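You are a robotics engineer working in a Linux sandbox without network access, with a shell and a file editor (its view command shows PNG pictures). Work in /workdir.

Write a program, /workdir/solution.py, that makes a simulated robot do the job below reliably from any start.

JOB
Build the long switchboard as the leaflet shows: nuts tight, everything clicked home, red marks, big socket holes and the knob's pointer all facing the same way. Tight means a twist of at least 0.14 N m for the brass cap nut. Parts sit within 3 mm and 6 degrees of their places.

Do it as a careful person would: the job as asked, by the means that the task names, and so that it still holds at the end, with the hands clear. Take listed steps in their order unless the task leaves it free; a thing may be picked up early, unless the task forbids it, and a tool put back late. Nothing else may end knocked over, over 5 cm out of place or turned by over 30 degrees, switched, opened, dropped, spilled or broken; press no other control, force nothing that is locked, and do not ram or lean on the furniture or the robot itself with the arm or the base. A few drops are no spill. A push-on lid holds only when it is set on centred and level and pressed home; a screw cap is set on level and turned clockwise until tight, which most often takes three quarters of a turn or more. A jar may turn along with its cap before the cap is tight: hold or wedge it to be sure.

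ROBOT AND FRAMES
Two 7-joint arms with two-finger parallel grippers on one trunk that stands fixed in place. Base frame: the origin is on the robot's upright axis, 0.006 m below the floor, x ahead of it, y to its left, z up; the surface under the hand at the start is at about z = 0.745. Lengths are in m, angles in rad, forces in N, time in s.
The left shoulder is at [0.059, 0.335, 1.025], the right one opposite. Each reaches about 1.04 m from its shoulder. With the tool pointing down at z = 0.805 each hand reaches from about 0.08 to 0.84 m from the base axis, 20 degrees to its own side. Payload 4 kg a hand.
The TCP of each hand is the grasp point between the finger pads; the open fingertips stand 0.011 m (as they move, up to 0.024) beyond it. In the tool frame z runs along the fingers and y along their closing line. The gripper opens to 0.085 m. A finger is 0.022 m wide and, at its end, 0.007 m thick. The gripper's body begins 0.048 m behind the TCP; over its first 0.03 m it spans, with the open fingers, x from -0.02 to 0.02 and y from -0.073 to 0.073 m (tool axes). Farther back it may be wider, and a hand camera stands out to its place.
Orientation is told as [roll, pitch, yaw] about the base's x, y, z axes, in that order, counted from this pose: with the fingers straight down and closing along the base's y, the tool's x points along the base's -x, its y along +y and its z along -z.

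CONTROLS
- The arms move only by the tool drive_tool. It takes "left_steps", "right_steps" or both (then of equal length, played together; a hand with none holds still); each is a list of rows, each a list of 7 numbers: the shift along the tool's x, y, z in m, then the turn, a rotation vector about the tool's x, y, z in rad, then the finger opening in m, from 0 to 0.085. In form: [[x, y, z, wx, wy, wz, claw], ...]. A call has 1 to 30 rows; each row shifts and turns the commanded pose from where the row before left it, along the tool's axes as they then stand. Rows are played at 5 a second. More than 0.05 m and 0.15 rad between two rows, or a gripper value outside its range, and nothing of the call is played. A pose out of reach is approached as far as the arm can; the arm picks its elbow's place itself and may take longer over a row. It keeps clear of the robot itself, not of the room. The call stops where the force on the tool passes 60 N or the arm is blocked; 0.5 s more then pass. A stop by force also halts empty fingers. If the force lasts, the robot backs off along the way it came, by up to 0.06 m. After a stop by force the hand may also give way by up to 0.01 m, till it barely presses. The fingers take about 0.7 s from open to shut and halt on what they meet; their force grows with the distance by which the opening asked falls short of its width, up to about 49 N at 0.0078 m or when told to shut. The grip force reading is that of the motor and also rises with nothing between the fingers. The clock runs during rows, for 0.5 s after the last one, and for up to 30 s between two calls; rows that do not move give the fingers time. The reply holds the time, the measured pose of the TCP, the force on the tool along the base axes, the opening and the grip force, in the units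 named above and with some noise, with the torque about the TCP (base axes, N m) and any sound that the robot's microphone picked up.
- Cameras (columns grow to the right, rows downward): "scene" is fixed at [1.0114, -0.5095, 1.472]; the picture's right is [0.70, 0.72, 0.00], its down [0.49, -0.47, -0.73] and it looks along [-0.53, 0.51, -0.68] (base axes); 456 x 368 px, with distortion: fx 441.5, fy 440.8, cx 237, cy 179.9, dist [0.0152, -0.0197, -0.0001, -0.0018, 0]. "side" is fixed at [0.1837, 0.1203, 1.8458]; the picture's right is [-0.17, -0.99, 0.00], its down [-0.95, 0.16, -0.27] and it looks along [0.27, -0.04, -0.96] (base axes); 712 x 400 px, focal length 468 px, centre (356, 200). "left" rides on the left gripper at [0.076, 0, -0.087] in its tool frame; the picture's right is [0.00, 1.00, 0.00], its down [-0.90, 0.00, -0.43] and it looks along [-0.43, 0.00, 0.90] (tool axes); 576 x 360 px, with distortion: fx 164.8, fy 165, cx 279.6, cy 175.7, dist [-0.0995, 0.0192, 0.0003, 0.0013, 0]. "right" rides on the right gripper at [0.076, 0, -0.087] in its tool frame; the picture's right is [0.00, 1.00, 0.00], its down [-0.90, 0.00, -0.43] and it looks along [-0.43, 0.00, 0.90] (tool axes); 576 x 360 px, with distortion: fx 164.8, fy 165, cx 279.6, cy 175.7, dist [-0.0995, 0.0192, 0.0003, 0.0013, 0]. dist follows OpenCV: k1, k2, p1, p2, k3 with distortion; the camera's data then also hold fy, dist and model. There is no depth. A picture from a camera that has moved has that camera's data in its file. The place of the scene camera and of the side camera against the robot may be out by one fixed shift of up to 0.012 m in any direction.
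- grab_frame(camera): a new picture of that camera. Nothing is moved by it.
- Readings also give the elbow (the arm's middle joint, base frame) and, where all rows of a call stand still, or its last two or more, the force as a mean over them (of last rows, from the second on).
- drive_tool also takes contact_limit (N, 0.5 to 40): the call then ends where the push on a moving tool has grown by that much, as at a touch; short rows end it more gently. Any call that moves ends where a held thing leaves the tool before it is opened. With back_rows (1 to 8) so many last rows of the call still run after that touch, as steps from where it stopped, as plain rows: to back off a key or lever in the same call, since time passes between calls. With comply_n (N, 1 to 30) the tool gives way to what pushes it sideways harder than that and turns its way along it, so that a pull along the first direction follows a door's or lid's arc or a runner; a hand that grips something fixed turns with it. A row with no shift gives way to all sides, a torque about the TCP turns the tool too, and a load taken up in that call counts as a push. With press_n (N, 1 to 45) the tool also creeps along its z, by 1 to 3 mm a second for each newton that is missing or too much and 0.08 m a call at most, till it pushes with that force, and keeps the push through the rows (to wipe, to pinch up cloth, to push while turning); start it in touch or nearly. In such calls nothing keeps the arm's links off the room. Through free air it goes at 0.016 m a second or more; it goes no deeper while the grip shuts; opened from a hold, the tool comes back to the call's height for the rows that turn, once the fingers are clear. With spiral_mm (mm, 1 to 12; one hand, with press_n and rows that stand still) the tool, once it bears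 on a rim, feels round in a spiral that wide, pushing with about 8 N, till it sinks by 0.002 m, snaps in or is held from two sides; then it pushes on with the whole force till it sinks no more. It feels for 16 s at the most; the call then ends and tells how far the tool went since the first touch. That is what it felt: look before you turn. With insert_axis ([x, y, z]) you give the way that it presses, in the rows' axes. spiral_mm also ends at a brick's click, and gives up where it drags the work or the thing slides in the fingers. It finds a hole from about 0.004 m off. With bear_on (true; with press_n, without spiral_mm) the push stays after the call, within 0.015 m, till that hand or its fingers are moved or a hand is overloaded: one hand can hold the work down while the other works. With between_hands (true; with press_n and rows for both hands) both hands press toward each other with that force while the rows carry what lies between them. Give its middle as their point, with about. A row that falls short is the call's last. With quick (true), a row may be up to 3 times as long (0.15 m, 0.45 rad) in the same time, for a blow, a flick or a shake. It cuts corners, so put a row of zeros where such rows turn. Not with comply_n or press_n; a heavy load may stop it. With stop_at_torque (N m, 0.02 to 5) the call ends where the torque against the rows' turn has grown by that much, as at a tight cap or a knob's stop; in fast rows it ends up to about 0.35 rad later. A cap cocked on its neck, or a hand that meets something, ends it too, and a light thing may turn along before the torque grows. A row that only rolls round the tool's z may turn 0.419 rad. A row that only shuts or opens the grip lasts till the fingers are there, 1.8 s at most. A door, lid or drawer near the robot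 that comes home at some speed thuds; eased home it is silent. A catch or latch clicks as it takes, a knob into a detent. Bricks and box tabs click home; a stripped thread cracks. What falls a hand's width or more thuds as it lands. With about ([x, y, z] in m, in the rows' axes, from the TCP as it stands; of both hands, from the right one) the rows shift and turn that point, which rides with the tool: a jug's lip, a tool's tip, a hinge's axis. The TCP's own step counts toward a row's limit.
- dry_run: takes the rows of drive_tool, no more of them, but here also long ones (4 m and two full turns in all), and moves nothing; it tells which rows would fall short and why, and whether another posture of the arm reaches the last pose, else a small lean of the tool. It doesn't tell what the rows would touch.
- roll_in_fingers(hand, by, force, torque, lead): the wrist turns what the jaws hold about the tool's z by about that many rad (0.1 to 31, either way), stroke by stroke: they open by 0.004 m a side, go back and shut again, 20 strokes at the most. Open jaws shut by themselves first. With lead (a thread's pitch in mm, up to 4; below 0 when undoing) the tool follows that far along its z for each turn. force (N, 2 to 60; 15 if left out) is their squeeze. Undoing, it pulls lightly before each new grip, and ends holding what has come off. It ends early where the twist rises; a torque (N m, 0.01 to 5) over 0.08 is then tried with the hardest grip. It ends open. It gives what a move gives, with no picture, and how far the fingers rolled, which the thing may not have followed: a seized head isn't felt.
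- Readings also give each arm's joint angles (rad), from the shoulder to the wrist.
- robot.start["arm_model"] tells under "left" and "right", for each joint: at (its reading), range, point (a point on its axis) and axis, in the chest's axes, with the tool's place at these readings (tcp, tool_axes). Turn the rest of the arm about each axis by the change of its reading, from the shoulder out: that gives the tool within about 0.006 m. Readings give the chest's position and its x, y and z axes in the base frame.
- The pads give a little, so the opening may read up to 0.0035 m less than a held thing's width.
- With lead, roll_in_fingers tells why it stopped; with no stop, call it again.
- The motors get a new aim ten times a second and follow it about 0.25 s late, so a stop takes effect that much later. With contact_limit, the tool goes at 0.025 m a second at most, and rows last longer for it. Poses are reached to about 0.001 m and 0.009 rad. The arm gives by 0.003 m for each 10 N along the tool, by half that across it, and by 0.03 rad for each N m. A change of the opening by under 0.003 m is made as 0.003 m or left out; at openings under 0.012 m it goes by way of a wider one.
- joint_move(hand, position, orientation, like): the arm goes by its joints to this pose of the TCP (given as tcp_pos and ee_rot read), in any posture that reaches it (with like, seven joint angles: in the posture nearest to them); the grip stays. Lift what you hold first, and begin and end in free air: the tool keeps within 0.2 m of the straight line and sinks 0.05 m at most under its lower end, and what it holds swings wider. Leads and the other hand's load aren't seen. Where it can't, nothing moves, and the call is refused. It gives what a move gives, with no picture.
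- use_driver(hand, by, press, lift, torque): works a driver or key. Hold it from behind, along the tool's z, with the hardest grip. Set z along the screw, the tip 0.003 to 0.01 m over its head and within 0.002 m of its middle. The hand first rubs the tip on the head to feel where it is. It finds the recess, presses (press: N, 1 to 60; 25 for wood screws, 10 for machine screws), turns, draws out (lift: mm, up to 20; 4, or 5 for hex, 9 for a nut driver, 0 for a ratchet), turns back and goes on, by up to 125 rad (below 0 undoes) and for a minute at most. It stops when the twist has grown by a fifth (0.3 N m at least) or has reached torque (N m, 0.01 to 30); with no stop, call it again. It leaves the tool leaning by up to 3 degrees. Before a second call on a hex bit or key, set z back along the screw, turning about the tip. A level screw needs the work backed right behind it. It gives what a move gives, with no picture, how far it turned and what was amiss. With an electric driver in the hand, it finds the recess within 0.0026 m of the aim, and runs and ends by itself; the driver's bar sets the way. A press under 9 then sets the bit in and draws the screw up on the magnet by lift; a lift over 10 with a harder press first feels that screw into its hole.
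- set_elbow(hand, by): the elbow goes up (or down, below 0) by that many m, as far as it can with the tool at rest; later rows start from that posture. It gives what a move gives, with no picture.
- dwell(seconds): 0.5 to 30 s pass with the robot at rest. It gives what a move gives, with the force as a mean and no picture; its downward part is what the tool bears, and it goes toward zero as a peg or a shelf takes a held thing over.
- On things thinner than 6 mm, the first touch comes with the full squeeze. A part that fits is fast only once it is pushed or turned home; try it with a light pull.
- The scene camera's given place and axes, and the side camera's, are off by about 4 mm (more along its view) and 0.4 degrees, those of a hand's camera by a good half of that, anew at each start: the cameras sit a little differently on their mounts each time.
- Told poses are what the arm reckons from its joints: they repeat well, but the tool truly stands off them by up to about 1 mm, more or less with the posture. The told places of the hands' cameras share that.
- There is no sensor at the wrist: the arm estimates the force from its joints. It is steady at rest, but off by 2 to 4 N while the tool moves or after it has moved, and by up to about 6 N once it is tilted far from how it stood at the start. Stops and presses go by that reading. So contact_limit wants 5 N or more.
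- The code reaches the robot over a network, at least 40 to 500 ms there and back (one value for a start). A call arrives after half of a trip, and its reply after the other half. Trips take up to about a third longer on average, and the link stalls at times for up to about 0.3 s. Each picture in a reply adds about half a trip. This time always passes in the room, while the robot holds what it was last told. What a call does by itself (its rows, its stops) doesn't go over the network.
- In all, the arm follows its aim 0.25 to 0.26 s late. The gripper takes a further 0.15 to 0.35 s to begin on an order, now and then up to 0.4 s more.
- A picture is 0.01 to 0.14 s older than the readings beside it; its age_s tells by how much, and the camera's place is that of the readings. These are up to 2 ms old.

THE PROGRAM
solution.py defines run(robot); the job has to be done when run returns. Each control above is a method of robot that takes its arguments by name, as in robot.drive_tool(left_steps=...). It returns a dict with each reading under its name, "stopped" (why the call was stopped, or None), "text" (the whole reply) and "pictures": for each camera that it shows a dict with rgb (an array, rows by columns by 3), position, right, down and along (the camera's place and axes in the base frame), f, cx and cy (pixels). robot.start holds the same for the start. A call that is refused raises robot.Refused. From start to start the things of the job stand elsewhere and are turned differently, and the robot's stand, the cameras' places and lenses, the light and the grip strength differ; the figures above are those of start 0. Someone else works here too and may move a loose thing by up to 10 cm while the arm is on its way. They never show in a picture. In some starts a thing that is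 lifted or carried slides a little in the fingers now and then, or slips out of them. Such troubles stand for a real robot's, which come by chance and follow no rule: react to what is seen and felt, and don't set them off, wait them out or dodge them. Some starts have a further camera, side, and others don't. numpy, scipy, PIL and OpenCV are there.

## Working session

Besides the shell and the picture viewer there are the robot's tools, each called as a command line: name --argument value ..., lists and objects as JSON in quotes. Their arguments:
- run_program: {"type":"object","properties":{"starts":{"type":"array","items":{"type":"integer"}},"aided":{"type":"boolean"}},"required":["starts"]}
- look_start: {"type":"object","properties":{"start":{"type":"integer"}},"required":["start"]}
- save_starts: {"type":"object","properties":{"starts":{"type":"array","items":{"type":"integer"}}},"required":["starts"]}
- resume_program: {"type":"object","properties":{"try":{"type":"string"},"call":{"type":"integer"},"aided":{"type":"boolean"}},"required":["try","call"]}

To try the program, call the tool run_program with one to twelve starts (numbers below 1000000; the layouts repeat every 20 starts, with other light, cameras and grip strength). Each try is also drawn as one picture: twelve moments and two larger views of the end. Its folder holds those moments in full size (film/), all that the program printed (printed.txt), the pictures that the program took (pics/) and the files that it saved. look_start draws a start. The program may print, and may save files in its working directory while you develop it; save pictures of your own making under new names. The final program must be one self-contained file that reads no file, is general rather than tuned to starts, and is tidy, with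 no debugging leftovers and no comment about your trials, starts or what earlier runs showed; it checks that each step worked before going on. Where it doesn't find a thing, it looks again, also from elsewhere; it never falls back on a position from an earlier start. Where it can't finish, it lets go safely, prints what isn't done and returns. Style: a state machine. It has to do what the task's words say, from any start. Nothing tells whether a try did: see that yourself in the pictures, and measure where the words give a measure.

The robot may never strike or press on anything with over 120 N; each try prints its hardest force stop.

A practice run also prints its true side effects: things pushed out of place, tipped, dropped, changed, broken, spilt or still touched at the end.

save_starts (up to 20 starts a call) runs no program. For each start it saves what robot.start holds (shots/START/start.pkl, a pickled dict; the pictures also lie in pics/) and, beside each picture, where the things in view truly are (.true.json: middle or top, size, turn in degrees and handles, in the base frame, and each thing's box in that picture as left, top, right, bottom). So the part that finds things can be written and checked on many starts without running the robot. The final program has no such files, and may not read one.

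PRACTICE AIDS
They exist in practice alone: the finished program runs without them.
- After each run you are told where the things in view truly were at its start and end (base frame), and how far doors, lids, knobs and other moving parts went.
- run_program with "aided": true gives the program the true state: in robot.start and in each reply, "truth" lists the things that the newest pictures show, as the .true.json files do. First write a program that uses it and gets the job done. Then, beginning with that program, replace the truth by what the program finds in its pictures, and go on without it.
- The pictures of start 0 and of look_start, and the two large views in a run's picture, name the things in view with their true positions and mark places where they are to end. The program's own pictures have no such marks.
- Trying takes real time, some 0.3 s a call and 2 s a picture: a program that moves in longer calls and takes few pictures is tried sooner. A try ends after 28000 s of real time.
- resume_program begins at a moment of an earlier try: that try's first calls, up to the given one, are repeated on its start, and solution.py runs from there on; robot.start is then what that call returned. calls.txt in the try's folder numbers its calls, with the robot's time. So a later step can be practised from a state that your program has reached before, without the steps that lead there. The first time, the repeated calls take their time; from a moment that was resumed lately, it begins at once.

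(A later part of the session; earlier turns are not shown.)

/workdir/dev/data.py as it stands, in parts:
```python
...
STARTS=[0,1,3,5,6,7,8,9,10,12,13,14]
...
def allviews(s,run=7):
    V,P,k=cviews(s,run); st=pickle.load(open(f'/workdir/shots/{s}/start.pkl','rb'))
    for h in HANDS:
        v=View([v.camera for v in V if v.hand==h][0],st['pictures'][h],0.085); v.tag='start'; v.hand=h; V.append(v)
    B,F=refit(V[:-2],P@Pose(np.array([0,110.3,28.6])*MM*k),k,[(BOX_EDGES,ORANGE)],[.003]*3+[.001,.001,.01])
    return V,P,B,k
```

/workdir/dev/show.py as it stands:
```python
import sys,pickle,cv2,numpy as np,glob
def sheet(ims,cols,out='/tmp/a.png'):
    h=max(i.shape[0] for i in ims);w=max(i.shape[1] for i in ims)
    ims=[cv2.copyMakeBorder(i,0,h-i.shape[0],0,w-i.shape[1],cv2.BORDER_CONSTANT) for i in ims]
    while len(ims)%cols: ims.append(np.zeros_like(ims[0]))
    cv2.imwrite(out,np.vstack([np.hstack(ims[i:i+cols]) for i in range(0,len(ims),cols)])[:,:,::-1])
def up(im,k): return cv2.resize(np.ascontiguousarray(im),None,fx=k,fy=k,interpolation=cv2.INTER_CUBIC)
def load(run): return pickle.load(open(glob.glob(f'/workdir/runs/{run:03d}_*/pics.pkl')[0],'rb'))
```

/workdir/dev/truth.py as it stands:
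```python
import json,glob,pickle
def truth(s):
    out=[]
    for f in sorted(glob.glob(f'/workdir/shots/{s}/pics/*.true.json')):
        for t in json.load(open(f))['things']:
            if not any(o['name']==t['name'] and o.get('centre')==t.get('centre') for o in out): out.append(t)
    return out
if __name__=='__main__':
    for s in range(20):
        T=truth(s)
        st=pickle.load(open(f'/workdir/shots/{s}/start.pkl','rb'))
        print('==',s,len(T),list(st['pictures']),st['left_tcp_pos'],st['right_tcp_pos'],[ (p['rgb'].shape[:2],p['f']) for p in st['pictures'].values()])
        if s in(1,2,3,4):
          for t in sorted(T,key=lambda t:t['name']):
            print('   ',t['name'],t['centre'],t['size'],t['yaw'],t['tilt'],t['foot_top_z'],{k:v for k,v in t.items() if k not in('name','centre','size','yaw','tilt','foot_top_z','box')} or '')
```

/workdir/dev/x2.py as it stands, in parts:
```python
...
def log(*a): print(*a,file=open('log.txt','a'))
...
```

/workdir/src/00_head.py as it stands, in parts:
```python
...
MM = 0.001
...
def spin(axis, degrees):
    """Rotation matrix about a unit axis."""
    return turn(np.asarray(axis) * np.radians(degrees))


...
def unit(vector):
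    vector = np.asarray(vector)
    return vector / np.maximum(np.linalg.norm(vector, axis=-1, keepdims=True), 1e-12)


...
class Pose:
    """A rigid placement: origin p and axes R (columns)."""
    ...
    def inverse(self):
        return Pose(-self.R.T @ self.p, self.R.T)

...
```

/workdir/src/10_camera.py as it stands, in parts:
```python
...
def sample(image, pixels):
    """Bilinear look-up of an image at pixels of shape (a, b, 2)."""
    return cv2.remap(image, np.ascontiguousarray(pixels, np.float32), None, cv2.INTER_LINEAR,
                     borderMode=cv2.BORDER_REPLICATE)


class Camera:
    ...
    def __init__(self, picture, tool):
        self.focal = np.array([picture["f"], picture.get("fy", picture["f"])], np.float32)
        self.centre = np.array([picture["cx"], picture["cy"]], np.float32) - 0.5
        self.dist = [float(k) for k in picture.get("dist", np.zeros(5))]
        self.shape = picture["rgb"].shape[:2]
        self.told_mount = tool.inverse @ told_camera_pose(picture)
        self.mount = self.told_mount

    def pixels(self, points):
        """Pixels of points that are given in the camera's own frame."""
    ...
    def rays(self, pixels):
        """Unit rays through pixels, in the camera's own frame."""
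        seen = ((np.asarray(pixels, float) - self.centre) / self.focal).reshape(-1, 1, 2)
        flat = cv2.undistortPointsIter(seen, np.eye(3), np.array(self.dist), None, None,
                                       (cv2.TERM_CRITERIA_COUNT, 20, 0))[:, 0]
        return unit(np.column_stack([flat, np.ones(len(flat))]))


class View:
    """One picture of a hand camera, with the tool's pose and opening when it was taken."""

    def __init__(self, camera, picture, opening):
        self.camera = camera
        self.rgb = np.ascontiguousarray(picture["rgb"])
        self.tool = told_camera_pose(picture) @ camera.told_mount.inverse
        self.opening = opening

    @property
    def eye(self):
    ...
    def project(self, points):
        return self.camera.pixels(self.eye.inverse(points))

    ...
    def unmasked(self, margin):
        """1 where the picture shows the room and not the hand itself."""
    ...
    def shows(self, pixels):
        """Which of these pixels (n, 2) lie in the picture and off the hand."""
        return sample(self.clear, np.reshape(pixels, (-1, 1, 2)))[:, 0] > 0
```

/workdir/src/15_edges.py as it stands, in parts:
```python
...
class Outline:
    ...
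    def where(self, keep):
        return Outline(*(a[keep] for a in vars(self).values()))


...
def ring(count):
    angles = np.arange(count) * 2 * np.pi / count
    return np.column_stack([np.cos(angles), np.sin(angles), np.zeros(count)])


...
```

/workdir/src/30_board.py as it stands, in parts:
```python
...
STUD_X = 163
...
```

View /tmp/a.png

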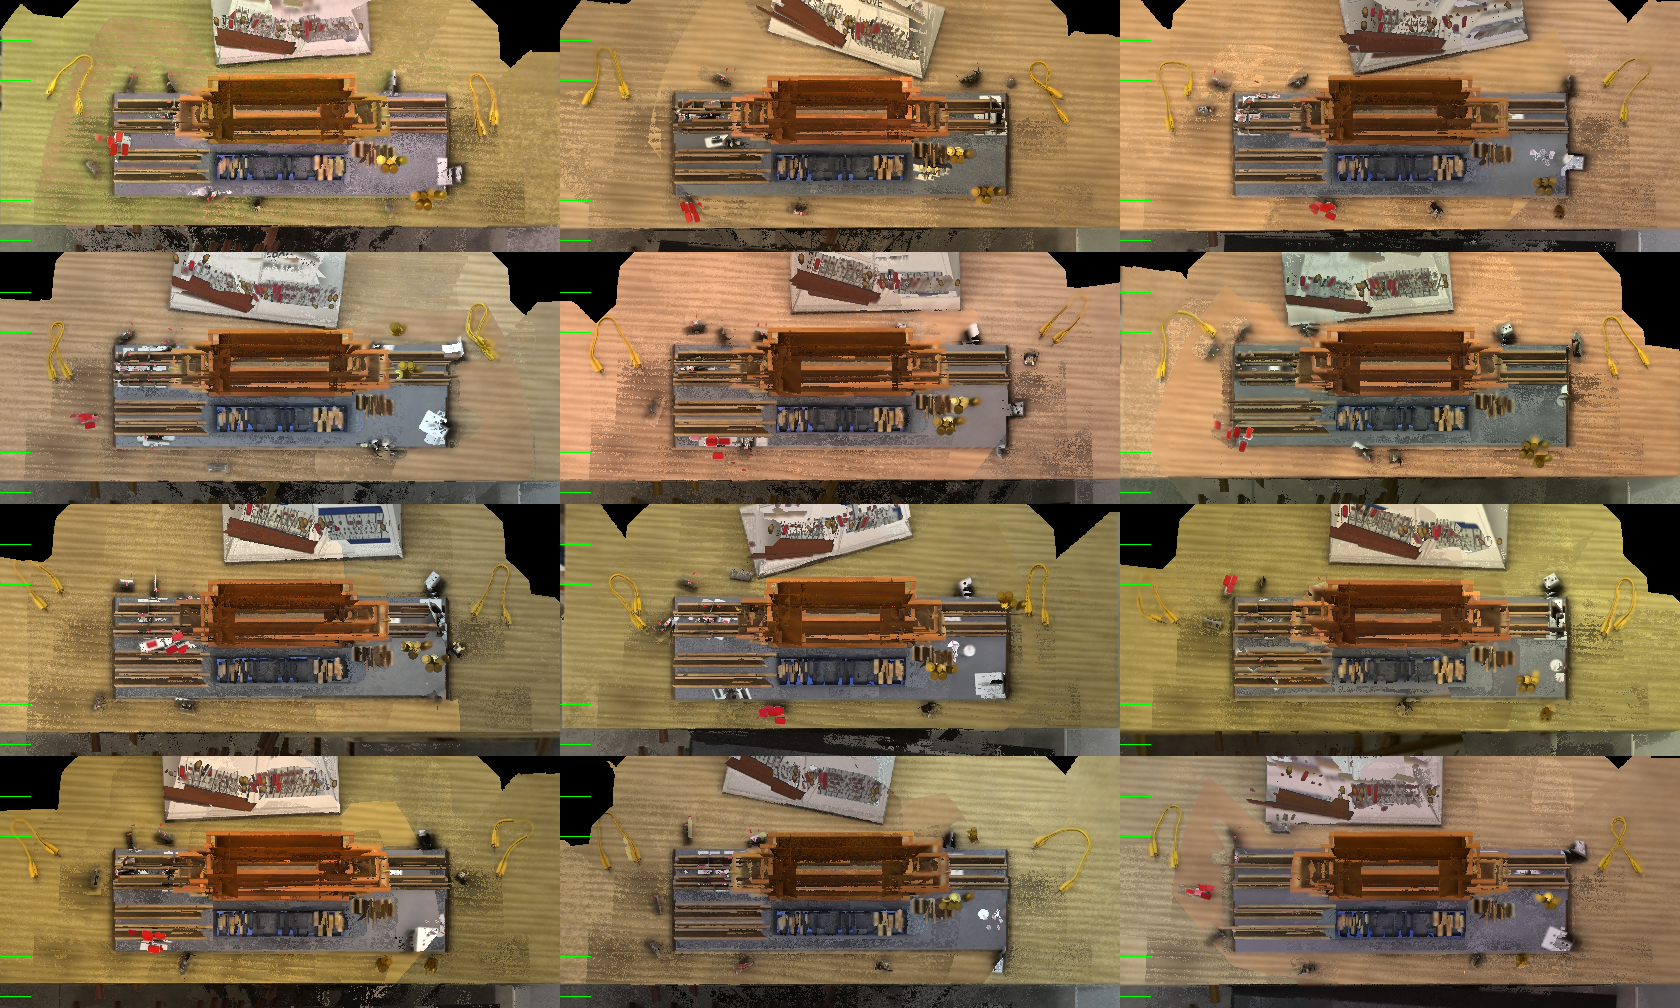

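```bash
cd /workdir && cat > src/35_shapes.py <<'E'
# ---------------------------------------------------------------------------
# The loose parts: origin in the middle of the top face, y toward the mark; sizes in mm before scaling
# ---------------------------------------------------------------------------

WHITE, SHADE, DARK, BRASS, RED = range(5)


def spread_directions(count):
    """Unit vectors spread evenly over the sphere."""
    height = 1 - (2 * np.arange(count) + 1) / count
    angle = np.arange(count) * np.pi * (3 - np.sqrt(5))
    return np.column_stack([*(np.sqrt(1 - height ** 2) * [np.cos(angle), np.sin(angle)]), height])


def midpoints(length, pitch):
    """Evenly spaced fractions of a length, at most a pitch apart."""
    count = int(length / pitch) + 1
    return (np.arange(count) + 0.5) / count


class Prism:
    """A convex solid of one paint: a polygon drawn out from a top to a bottom height."""

    def __init__(self, polygon, top, bottom, paint):
        self.polygon, self.top, self.bottom, self.paint = polygon, top, bottom, paint
        self.sides = np.roll(polygon, -1, 0) - polygon
        self.normals = np.vstack([unit(np.cross(self.sides, Z)), Z, -Z])
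        self.offsets = np.r_[np.sum(self.normals[:-2] * polygon, 1), top, -bottom]
        self.corners = np.vstack([polygon + Z * top, polygon + Z * bottom])

    def skin(self, pitch):
        """Rows of point, normal, paint and area."""
        low, size = self.polygon.min(0), np.ptp(self.polygon, axis=0)
        grid = low + size * np.array([(a, b, 0) for a in midpoints(size[0], pitch) for b in midpoints(size[1], pitch)])
        lid = grid[(grid @ self.normals[:-2].T < self.offsets[:-2]).all(1)]
        faces = [(lid + Z * z, normal, size[0] * size[1] / len(grid)) for z, normal in ((self.top, Z), (self.bottom, -Z))]
        height = self.top - self.bottom
        for start, side, normal in zip(self.polygon, self.sides, self.normals):
            length = np.linalg.norm(side)
            points = [start + side * a + Z * (self.bottom + height * b)
                      for a in midpoints(length, pitch) for b in midpoints(height, pitch)]
            faces.append((points, normal, length * height / len(points)))
        return np.array([[*p, *normal, self.paint, area] for points, normal, area in faces for p in points])

    def edges(self, pitch):
        """Rows of point, the normals of the two faces that meet there, and length."""
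        lines, walls = [], self.normals[:-2]
        for start, side, wall, before in zip(self.polygon, self.sides, walls, np.roll(walls, 1, 0)):
            lines.append((start + Z * self.top, side, Z, wall))
            if self.top - self.bottom > 0.5:
                lines.append((start + Z * self.bottom, side, -Z, wall))
                lines.append((start + Z * self.bottom, Z * (self.top - self.bottom), before, wall))
        return np.array([[*(start + way * t), *a, *b, np.linalg.norm(way) / len(fractions)]
                         for start, way, a, b in lines
                         for fractions in [midpoints(np.linalg.norm(way), pitch)] for t in fractions])

    def hides(self, points, direction):
        """Which rays from these points along one direction run through the solid."""
        rate = self.normals @ direction + 1e-9
        crossing = (self.offsets[:, None] - self.normals @ points.T) / rate[:, None]
        return np.maximum(crossing[rate < 0].max(0), 0) + 0.05 < crossing[rate > 0].min(0)


def block(width, length, top, bottom, paint=WHITE, at=(0, 0)):
    square = np.array([[-1, -1, 0], [1, -1, 0], [1, 1, 0], [-1, 1, 0]]) / 2
    return Prism(square * [width, length, 0] + [*at, 0], top, bottom, paint)


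def disc(diameter, top, bottom, paint=WHITE, at=(0, 0)):
    return Prism(ring(20 if diameter > 10 else 8) * diameter / 2 + [*at, 0], top, bottom, paint)


def module(width, *rest):
    return [block(width, 55, 0, -FLANGE), *rest]


FLANGE = 4.3
SOLIDS = dict(
    switch=module(21.9, block(11.3, 33.7, -FLANGE, -14.5), block(13, 26, 1.8, 0), block(9, 4.5, 2.8, 2.6, RED, (0, 10)),
                  block(10, 2, -14.5, -20.8), *(block(6, 6, -14.5, -20.8, BRASS, (0, y)) for y in (-9.5, 9.5))),
    lamp=module(21.9, block(14.2, 21, -FLANGE, -20.8), block(13, 21, 2.8, 0, RED)),
    holder=module(21.9, block(15.6, 31.6, -FLANGE, -20.8), block(10, 25.5, 0.2, 0, DARK)),
    socket=module(44.2, block(31, 34, -FLANGE, -14.5), block(26, 28, -14.5, -20.8), disc(7, 0.2, 0, DARK, (0, 11.5)),
                  *(disc(5, 0.2, 0, DARK, (side * x, y)) for x, y in ((9, -1.7), (8.2, -10.5)) for side in (-1, 1))),
    fan=module(44.2, block(35.7, 29, -FLANGE, -20.8, DARK), disc(5.8, 12.6, 0)),
    knob=[disc(26, 0, -15.7)],
    nut=[disc(18.8, -1.7, -12.3, BRASS), disc(13, 0, -13.7, BRASS)],
    carrier=[block(13.7, 31.4, 0, -13, DARK), block(9.3, 25, -13, -27.6),
             *(block(9.7, 4.5, -16.5, -25, BRASS, (0, y)) for y in (-8.7, 8.7))])


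E
cat > src/40_bench.py <<'E'
# ---------------------------------------------------------------------------
# The bench: maps of all that stands fast, in the frame of the box's rim and in mm before scaling
# ---------------------------------------------------------------------------

TABLE, BOARD, TIMBER, PLATE, OTHER = range(5)
TABLE_TOP, BOARD_TOP = -57.5, -45.5
PLATE_ON_BATTENS = np.array([0, -110, -28])
MAP_LOW, MAP_HIGH = np.array([-660, -340]), np.array([660, 330])
FIXTURES = (
    [((-423, 423), (-188, 64), BOARD_TOP, BOARD), ((-175.5, 175.5), (-37, 37), 0, TIMBER)]
    + [((-407, -201), (y - 2.5, y + 2.5), -28, TIMBER) for y in (21.3, -21.7, -83.5, -126)]
    + [((201, 413), (y - 2.5, y + 2.5), -28, TIMBER) for y in (21.3, -21.7)]
    + [((x - 2.5, x + 2.5), (-97, -66), -30, TIMBER) for x in (217.5, 234)]
    + [((x - 5, x + 5), (-140, -80), -31, TIMBER) for x in (-118, 118)]
    + [((152 * a, 186 * a), (13 * b, 47 * b), -33, TIMBER) for a in (-1, 1) for b in (-1, 1)]
    + [((x - 3, x + 3), (-3, 3), 13.5, TIMBER) for x in (-STUD_X, STUD_X)])
LEAFLET_SIZE, LEAFLET_SLOPE = np.array([440, 200, 285]), 1.8


def ramp(values, zero, one):
    return np.clip((values - zero) / (one - zero), 0, 1)


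def map_grid(pitch, height=0.0):
    xs, ys = np.meshgrid(*(np.arange(a, b, pitch, dtype=np.float32) for a, b in zip(MAP_LOW, MAP_HIGH)))
    return np.dstack([xs, ys, np.zeros_like(xs) + height])


def look_up(chart, points):
    """The values of a map with 1 mm cells under these points."""
    cells = np.clip(np.rint(points[..., :2] - MAP_LOW).astype(np.int32), 0, MAP_HIGH - MAP_LOW - 1)
    return chart[cells[..., 1], cells[..., 0]]


class Bench:
    """Where the kit is, how large it is, and how high and of what everything around it is."""

    def __init__(self, box, scale):
        self.box, self.scale = box, scale
        self.height = np.full((MAP_HIGH - MAP_LOW)[::-1], TABLE_TOP, np.float32)
        self.surface = np.full(self.height.shape, TABLE, np.uint8)
        for fixture in FIXTURES:
            self.add(*fixture)

    def world(self, points):
        return self.box(np.asarray(points) * (MM * self.scale))

    def local(self, points):
        return self.box.inverse(points) / (MM * self.scale)

    def pose(self, x, y, z):
        return Pose(self.world([x, y, z]), self.box.R)

    def add(self, xs, ys, top, surface):
        low, high = np.rint(np.sort([xs, ys]).T - MAP_LOW).astype(int)
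        area = np.s_[low[1]:high[1] + 1, low[0]:high[0] + 1]
        self.surface[area][self.height[area] < top] = surface
        self.height[area] = np.maximum(self.height[area], top)

    def tones(self, view):
        """Lightness, yellowness and redness of each pixel, as logarithms against the grey kit board."""
        logs = np.log(view.rgb.astype(np.float32) + 8)
        spots = map_grid(6, BOARD_TOP)[self.surface[::6, ::6] == BOARD]
        pixels = view.project(self.world(spots))
        pixels = pixels[view.shows(pixels)]
        if len(pixels) > 300 and len(view.camera.greys) < 20:
            view.camera.greys.append(np.median(sample(logs, pixels[:, None])[:, 0], 0))
        red, green, blue = np.moveaxis(logs - np.median(view.camera.greys, 0).astype(np.float32), 2, 0)
        return green, (red + green) / 2 - blue - 0.04, red - green

    def chart_surroundings(self, views):
        """Add the table's front edge and the leaflet, both found as ground that no view shows as wood."""
        grid = map_grid(4, TABLE_TOP)
        ground = self.world(grid)
        wood = np.full(grid.shape[:2], np.nan, np.float32)
        for view in views:
            pixels = view.project(ground)
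            seen = (sample(view.clear, pixels) > 0) & (unit(view.eye.p - ground)[..., 2] > 0.4)
            wood = np.fmax(wood, np.where(seen, ramp(sample(self.tones(view)[1], pixels), 0.12, 0.24), np.nan))
        wood = np.nan_to_num(wood, nan=0.5)
        self.surface[:4 * np.argmax(wood.mean(1) > 0.7)] = OTHER

        def front_edge(degrees):
            turned = grid @ spin(Z, degrees).T
            band = cv2.blur(sample(wood, (turned[..., :2] - MAP_LOW) / 4), (101, 3))
            step = (np.roll(band, 2, 0) - np.roll(band, -2, 0)) * (turned[..., 1] > 80) * (turned[..., 1] < 280)
            return step.max(), degrees, turned.reshape(-1, 3)[step.argmax()]

        _, degrees, middle = max(map(front_edge, range(-30, 31)))
        across, behind, _ = np.moveaxis((map_grid(1) - middle) @ spin(Z, degrees), 2, 0)
        under = (np.abs(across) < LEAFLET_SIZE[0] / 2) & (behind > 0) & (behind < LEAFLET_SIZE[1])
        self.height[under] = TABLE_TOP + np.minimum(3 + behind[under] * LEAFLET_SLOPE, LEAFLET_SIZE[2])
        self.surface[under] = OTHER

    def backdrop(self, view):
        """The kind of surface that each pixel would show if no loose part lay about."""
        eye, rays = self.local(view.eye.p), view.camera.ray_grid @ (self.box.R.T @ view.eye.R).T
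        slope = (rays[..., :2] / np.minimum(rays[..., 2:], -0.02)).astype(np.float32)
        kinds = np.zeros(slope.shape[:2], np.uint8)
        for level in np.r_[np.arange(TABLE_TOP, 10, 4), np.arange(12, eye[2] - 10, 12)]:
            cells = slope * np.float32(level - eye[2]) + np.float32(eye[:2] - MAP_LOW)
            met = cv2.remap(self.height, cells, None, cv2.INTER_NEAREST, borderValue=TABLE_TOP) >= level
            kinds[met] = cv2.remap(self.surface, cells, None, cv2.INTER_NEAREST, borderValue=OTHER)[met]
        return cv2.resize(kinds, view.camera.shape[::-1], interpolation=cv2.INTER_NEAREST)

    def evidence(self, view):
        """For each pixel and each paint, from -100 (surely not that paint) to 100 (surely that paint)."""
        if view.evidence is None:
            light, yellow, red = self.tones(view)
            behind = self.backdrop(view)
            board, timber, other = (cv2.dilate((behind == kind).astype(np.uint8), np.ones((7, 7))) > 0
                                    for kind in (BOARD, TIMBER, OTHER))
            grey = ramp(np.abs(yellow), 0.3, 0.16) * ramp(np.abs(red), 0.25, 0.13)
            plain = (grey * (behind == BOARD) * view.clear * ramp(np.abs(light + 0.1), 0.5, 0.35))[::4, ::4]
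            level = cv2.GaussianBlur(plain * light[::4, ::4], (0, 0), 5) / (cv2.GaussianBlur(plain, (0, 0), 5) + 0.01)
            light = light - cv2.resize(level, light.shape[::-1])
            table = yellow[(behind == TABLE) & (view.clear > 0)]
            wood = np.where(timber, 0.7, np.where(behind == TABLE, np.median(table) if table.size > 500 else 0.5, 0.3))
            bright = ramp(light, 0.12, 0.35)
            white = np.where(board | other, bright, ramp(light, -0.3, 0.05)) * grey * 2 - 1
            shade = np.where(board | other, (1 + bright) / 2, 1) * ramp(light, -1.3, -0.7) * grey * 2 - 1
            dark = ramp(light, -0.15, -0.5) * (1 + ramp(np.abs(yellow), 0.45, 0.25)) - 1
            brass = np.maximum(ramp(yellow - wood, 0.05, 0.25) + ramp(yellow - wood, -0.1, 0.1), ramp(light, 0.5, 0.8)) - 1
            paints = np.dstack([white, shade, dark, brass, ramp(red - 0.4 * np.abs(yellow), 0.1, 0.3) * 2 - 1])
            paints[other] = np.minimum(paints[other], 0)
            view.evidence = (paints * 100 * view.unmasked(1)[..., None]).astype(np.int8)
        return view.evidence


E
python - <<'E'
p='src/10_camera.py'; s=open(p).read()
s=s.replace("        self.mount = self.told_mount\n","        self.mount = self.told_mount\n        self.greys = []\n")
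s=s.replace('''        return unit(np.column_stack([flat, np.ones(len(flat))]))
''','''        return unit(np.column_stack([flat, np.ones(len(flat))]))

    @cached_property
    def ray_grid(self):
        """The rays through every second pixel."""
        pixels = np.dstack(np.meshgrid(*(np.arange(0.5, n, 2) for n in self.shape[::-1])))
        return self.rays(pixels).reshape(*pixels.shape[:2], 3)
''')
s=s.replace("        self.opening = opening\n","        self.opening = opening\n        self.evidence = None\n")
open(p,'w').write(s)
E
cd dev && cat >> data.py <<'E'
def scene(s):
    V,P,B,k=allviews(s); b=Bench(B,k); b.chart_surroundings(V); return V,b
E
python - <<'E'
from data import *
ims=[]
for s,i in ((3,8),(5,15),(13,6),(6,17),(14,17)):
    t=time.time();V,b=scene(s); t1=time.time(); e=b.evidence(V[i]).astype(float); print(t1-t,time.time()-t1)
    f=lambda c:((e[...,c]+100)*1.27).astype(np.uint8)
    im=V[i].rgb.copy(); bd=b.backdrop(V[i]); im[(bd!=np.roll(bd,1,0))|(bd!=np.roll(bd,1,1))]=(0,255,0)
    ims+=[im[:290],f([0,1,1])[:290],f([4,3,2])[:290]]
sheet(ims,3)
E
```

```text
0.35230374336242676 0.03969597816467285
0.32665061950683594 0.03946065902709961
0.32317066192626953 0.0386815071105957
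0.3335304260253906 0.03959941864013672
0.3307948112487793 0.03903508186340332
```

View /tmp/a.png

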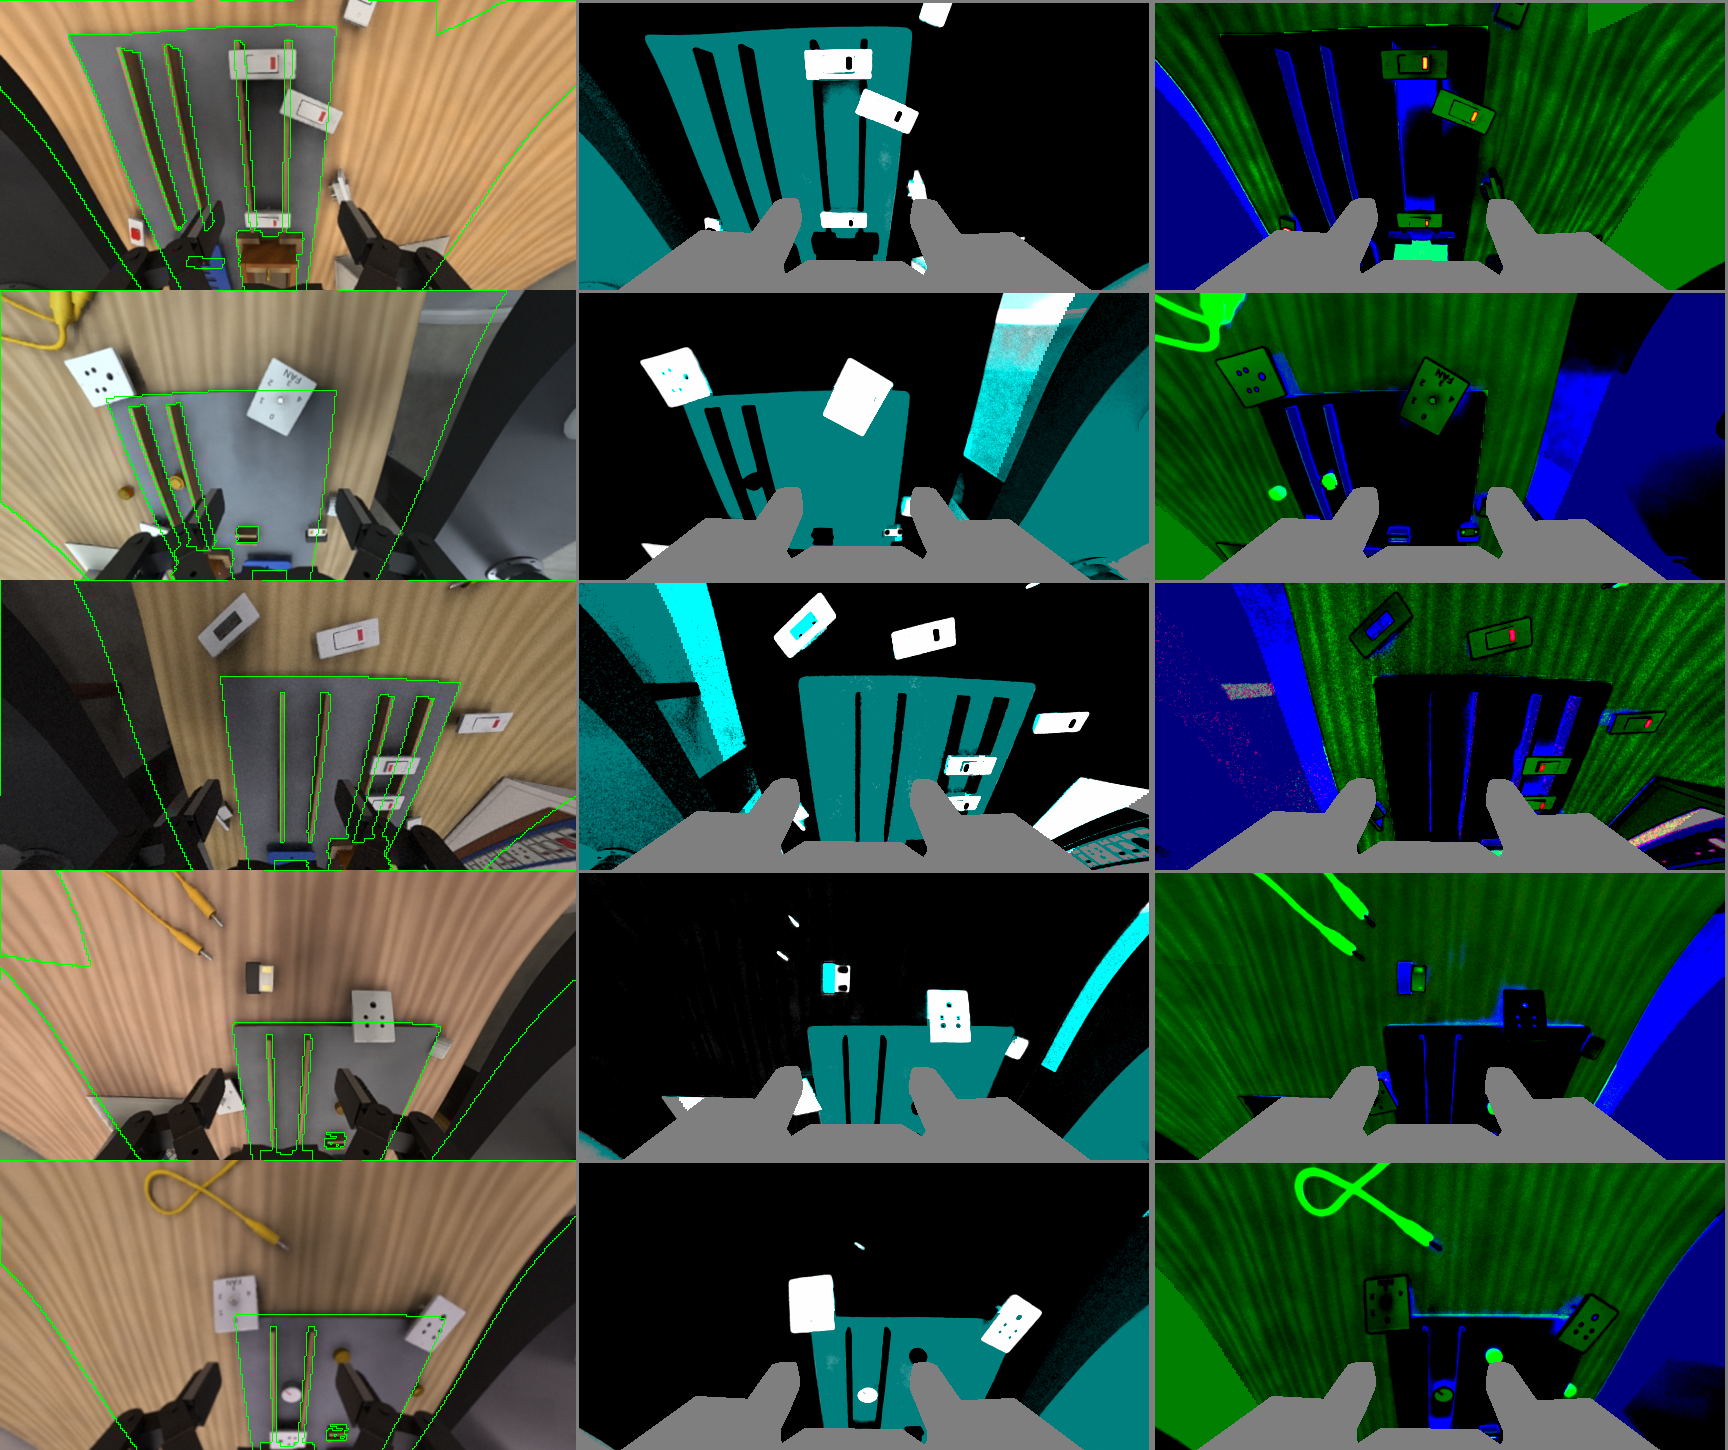

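```bash
cd /workdir && python - <<'E'
p='src/40_bench.py'; s=open(p).read()
a=s.index("        wood = np.full(grid.shape"); b=s.index("        def front_edge")
s=s[:a]+'''        warmth = np.full(grid.shape[:2], np.nan, np.float32)
        for view in views:
            pixels = view.project(ground)
            seen = (sample(view.clear, pixels) > 0) & (unit(view.eye.p - ground)[..., 2] > 0.4)
            _, yellow, red = self.tones(view)
            warmth = np.fmax(warmth, np.where(seen, sample(cv2.blur(yellow + red, (3, 3)), pixels), np.nan))
        wood = np.nan_to_num(ramp(warmth / np.nanmedian(warmth[self.surface[::4, ::4] == TABLE]), 0.5, 0.8), nan=1)
        self.surface[:4 * np.argmax(wood.mean(1) > 0.8)] = OTHER

'''+s[b:]
open(p,'w').write(s)
E
cd dev; python - <<'E'
from data import *
ims=[]
for s in STARTS:
    V,b=scene(s); v=V[-2]
    im=v.rgb.copy(); bd=b.backdrop(v); im[(bd!=np.roll(bd,1,0))|(bd!=np.roll(bd,1,1))]=(0,255,0)
    ims.append(im[:300,20:540]); print(s,(b.surface[:100,600]==OTHER).sum()-340,end='; ')
    print([np.round(np.std(c.greys,0)[1],2) for c in {v.camera for v in V}])
sheet(ims,3)
E
```

```text
0 -260; [np.float32(0.14), np.float32(0.13)]
1 -268; [np.float32(0.09), np.float32(0.09)]
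3 -272; [np.float32(0.15), np.float32(0.1)]
5 -272; [np.float32(0.1), np.float32(0.14)]
6 -268; [np.float32(0.12), np.float32(0.15)]
7 -260; [np.float32(0.12), np.float32(0.11)]
8 -268; [np.float32(0.12), np.float32(0.11)]
9 -256; [np.float32(0.11), np.float32(0.12)]
10 -268; [np.float32(0.14), np.float32(0.14)]
12 -268; [np.float32(0.11), np.float32(0.09)]
13 -268; [np.float32(0.13), np.float32(0.1)]
14 -268; [np.float32(0.13), np.float32(0.16)]
```

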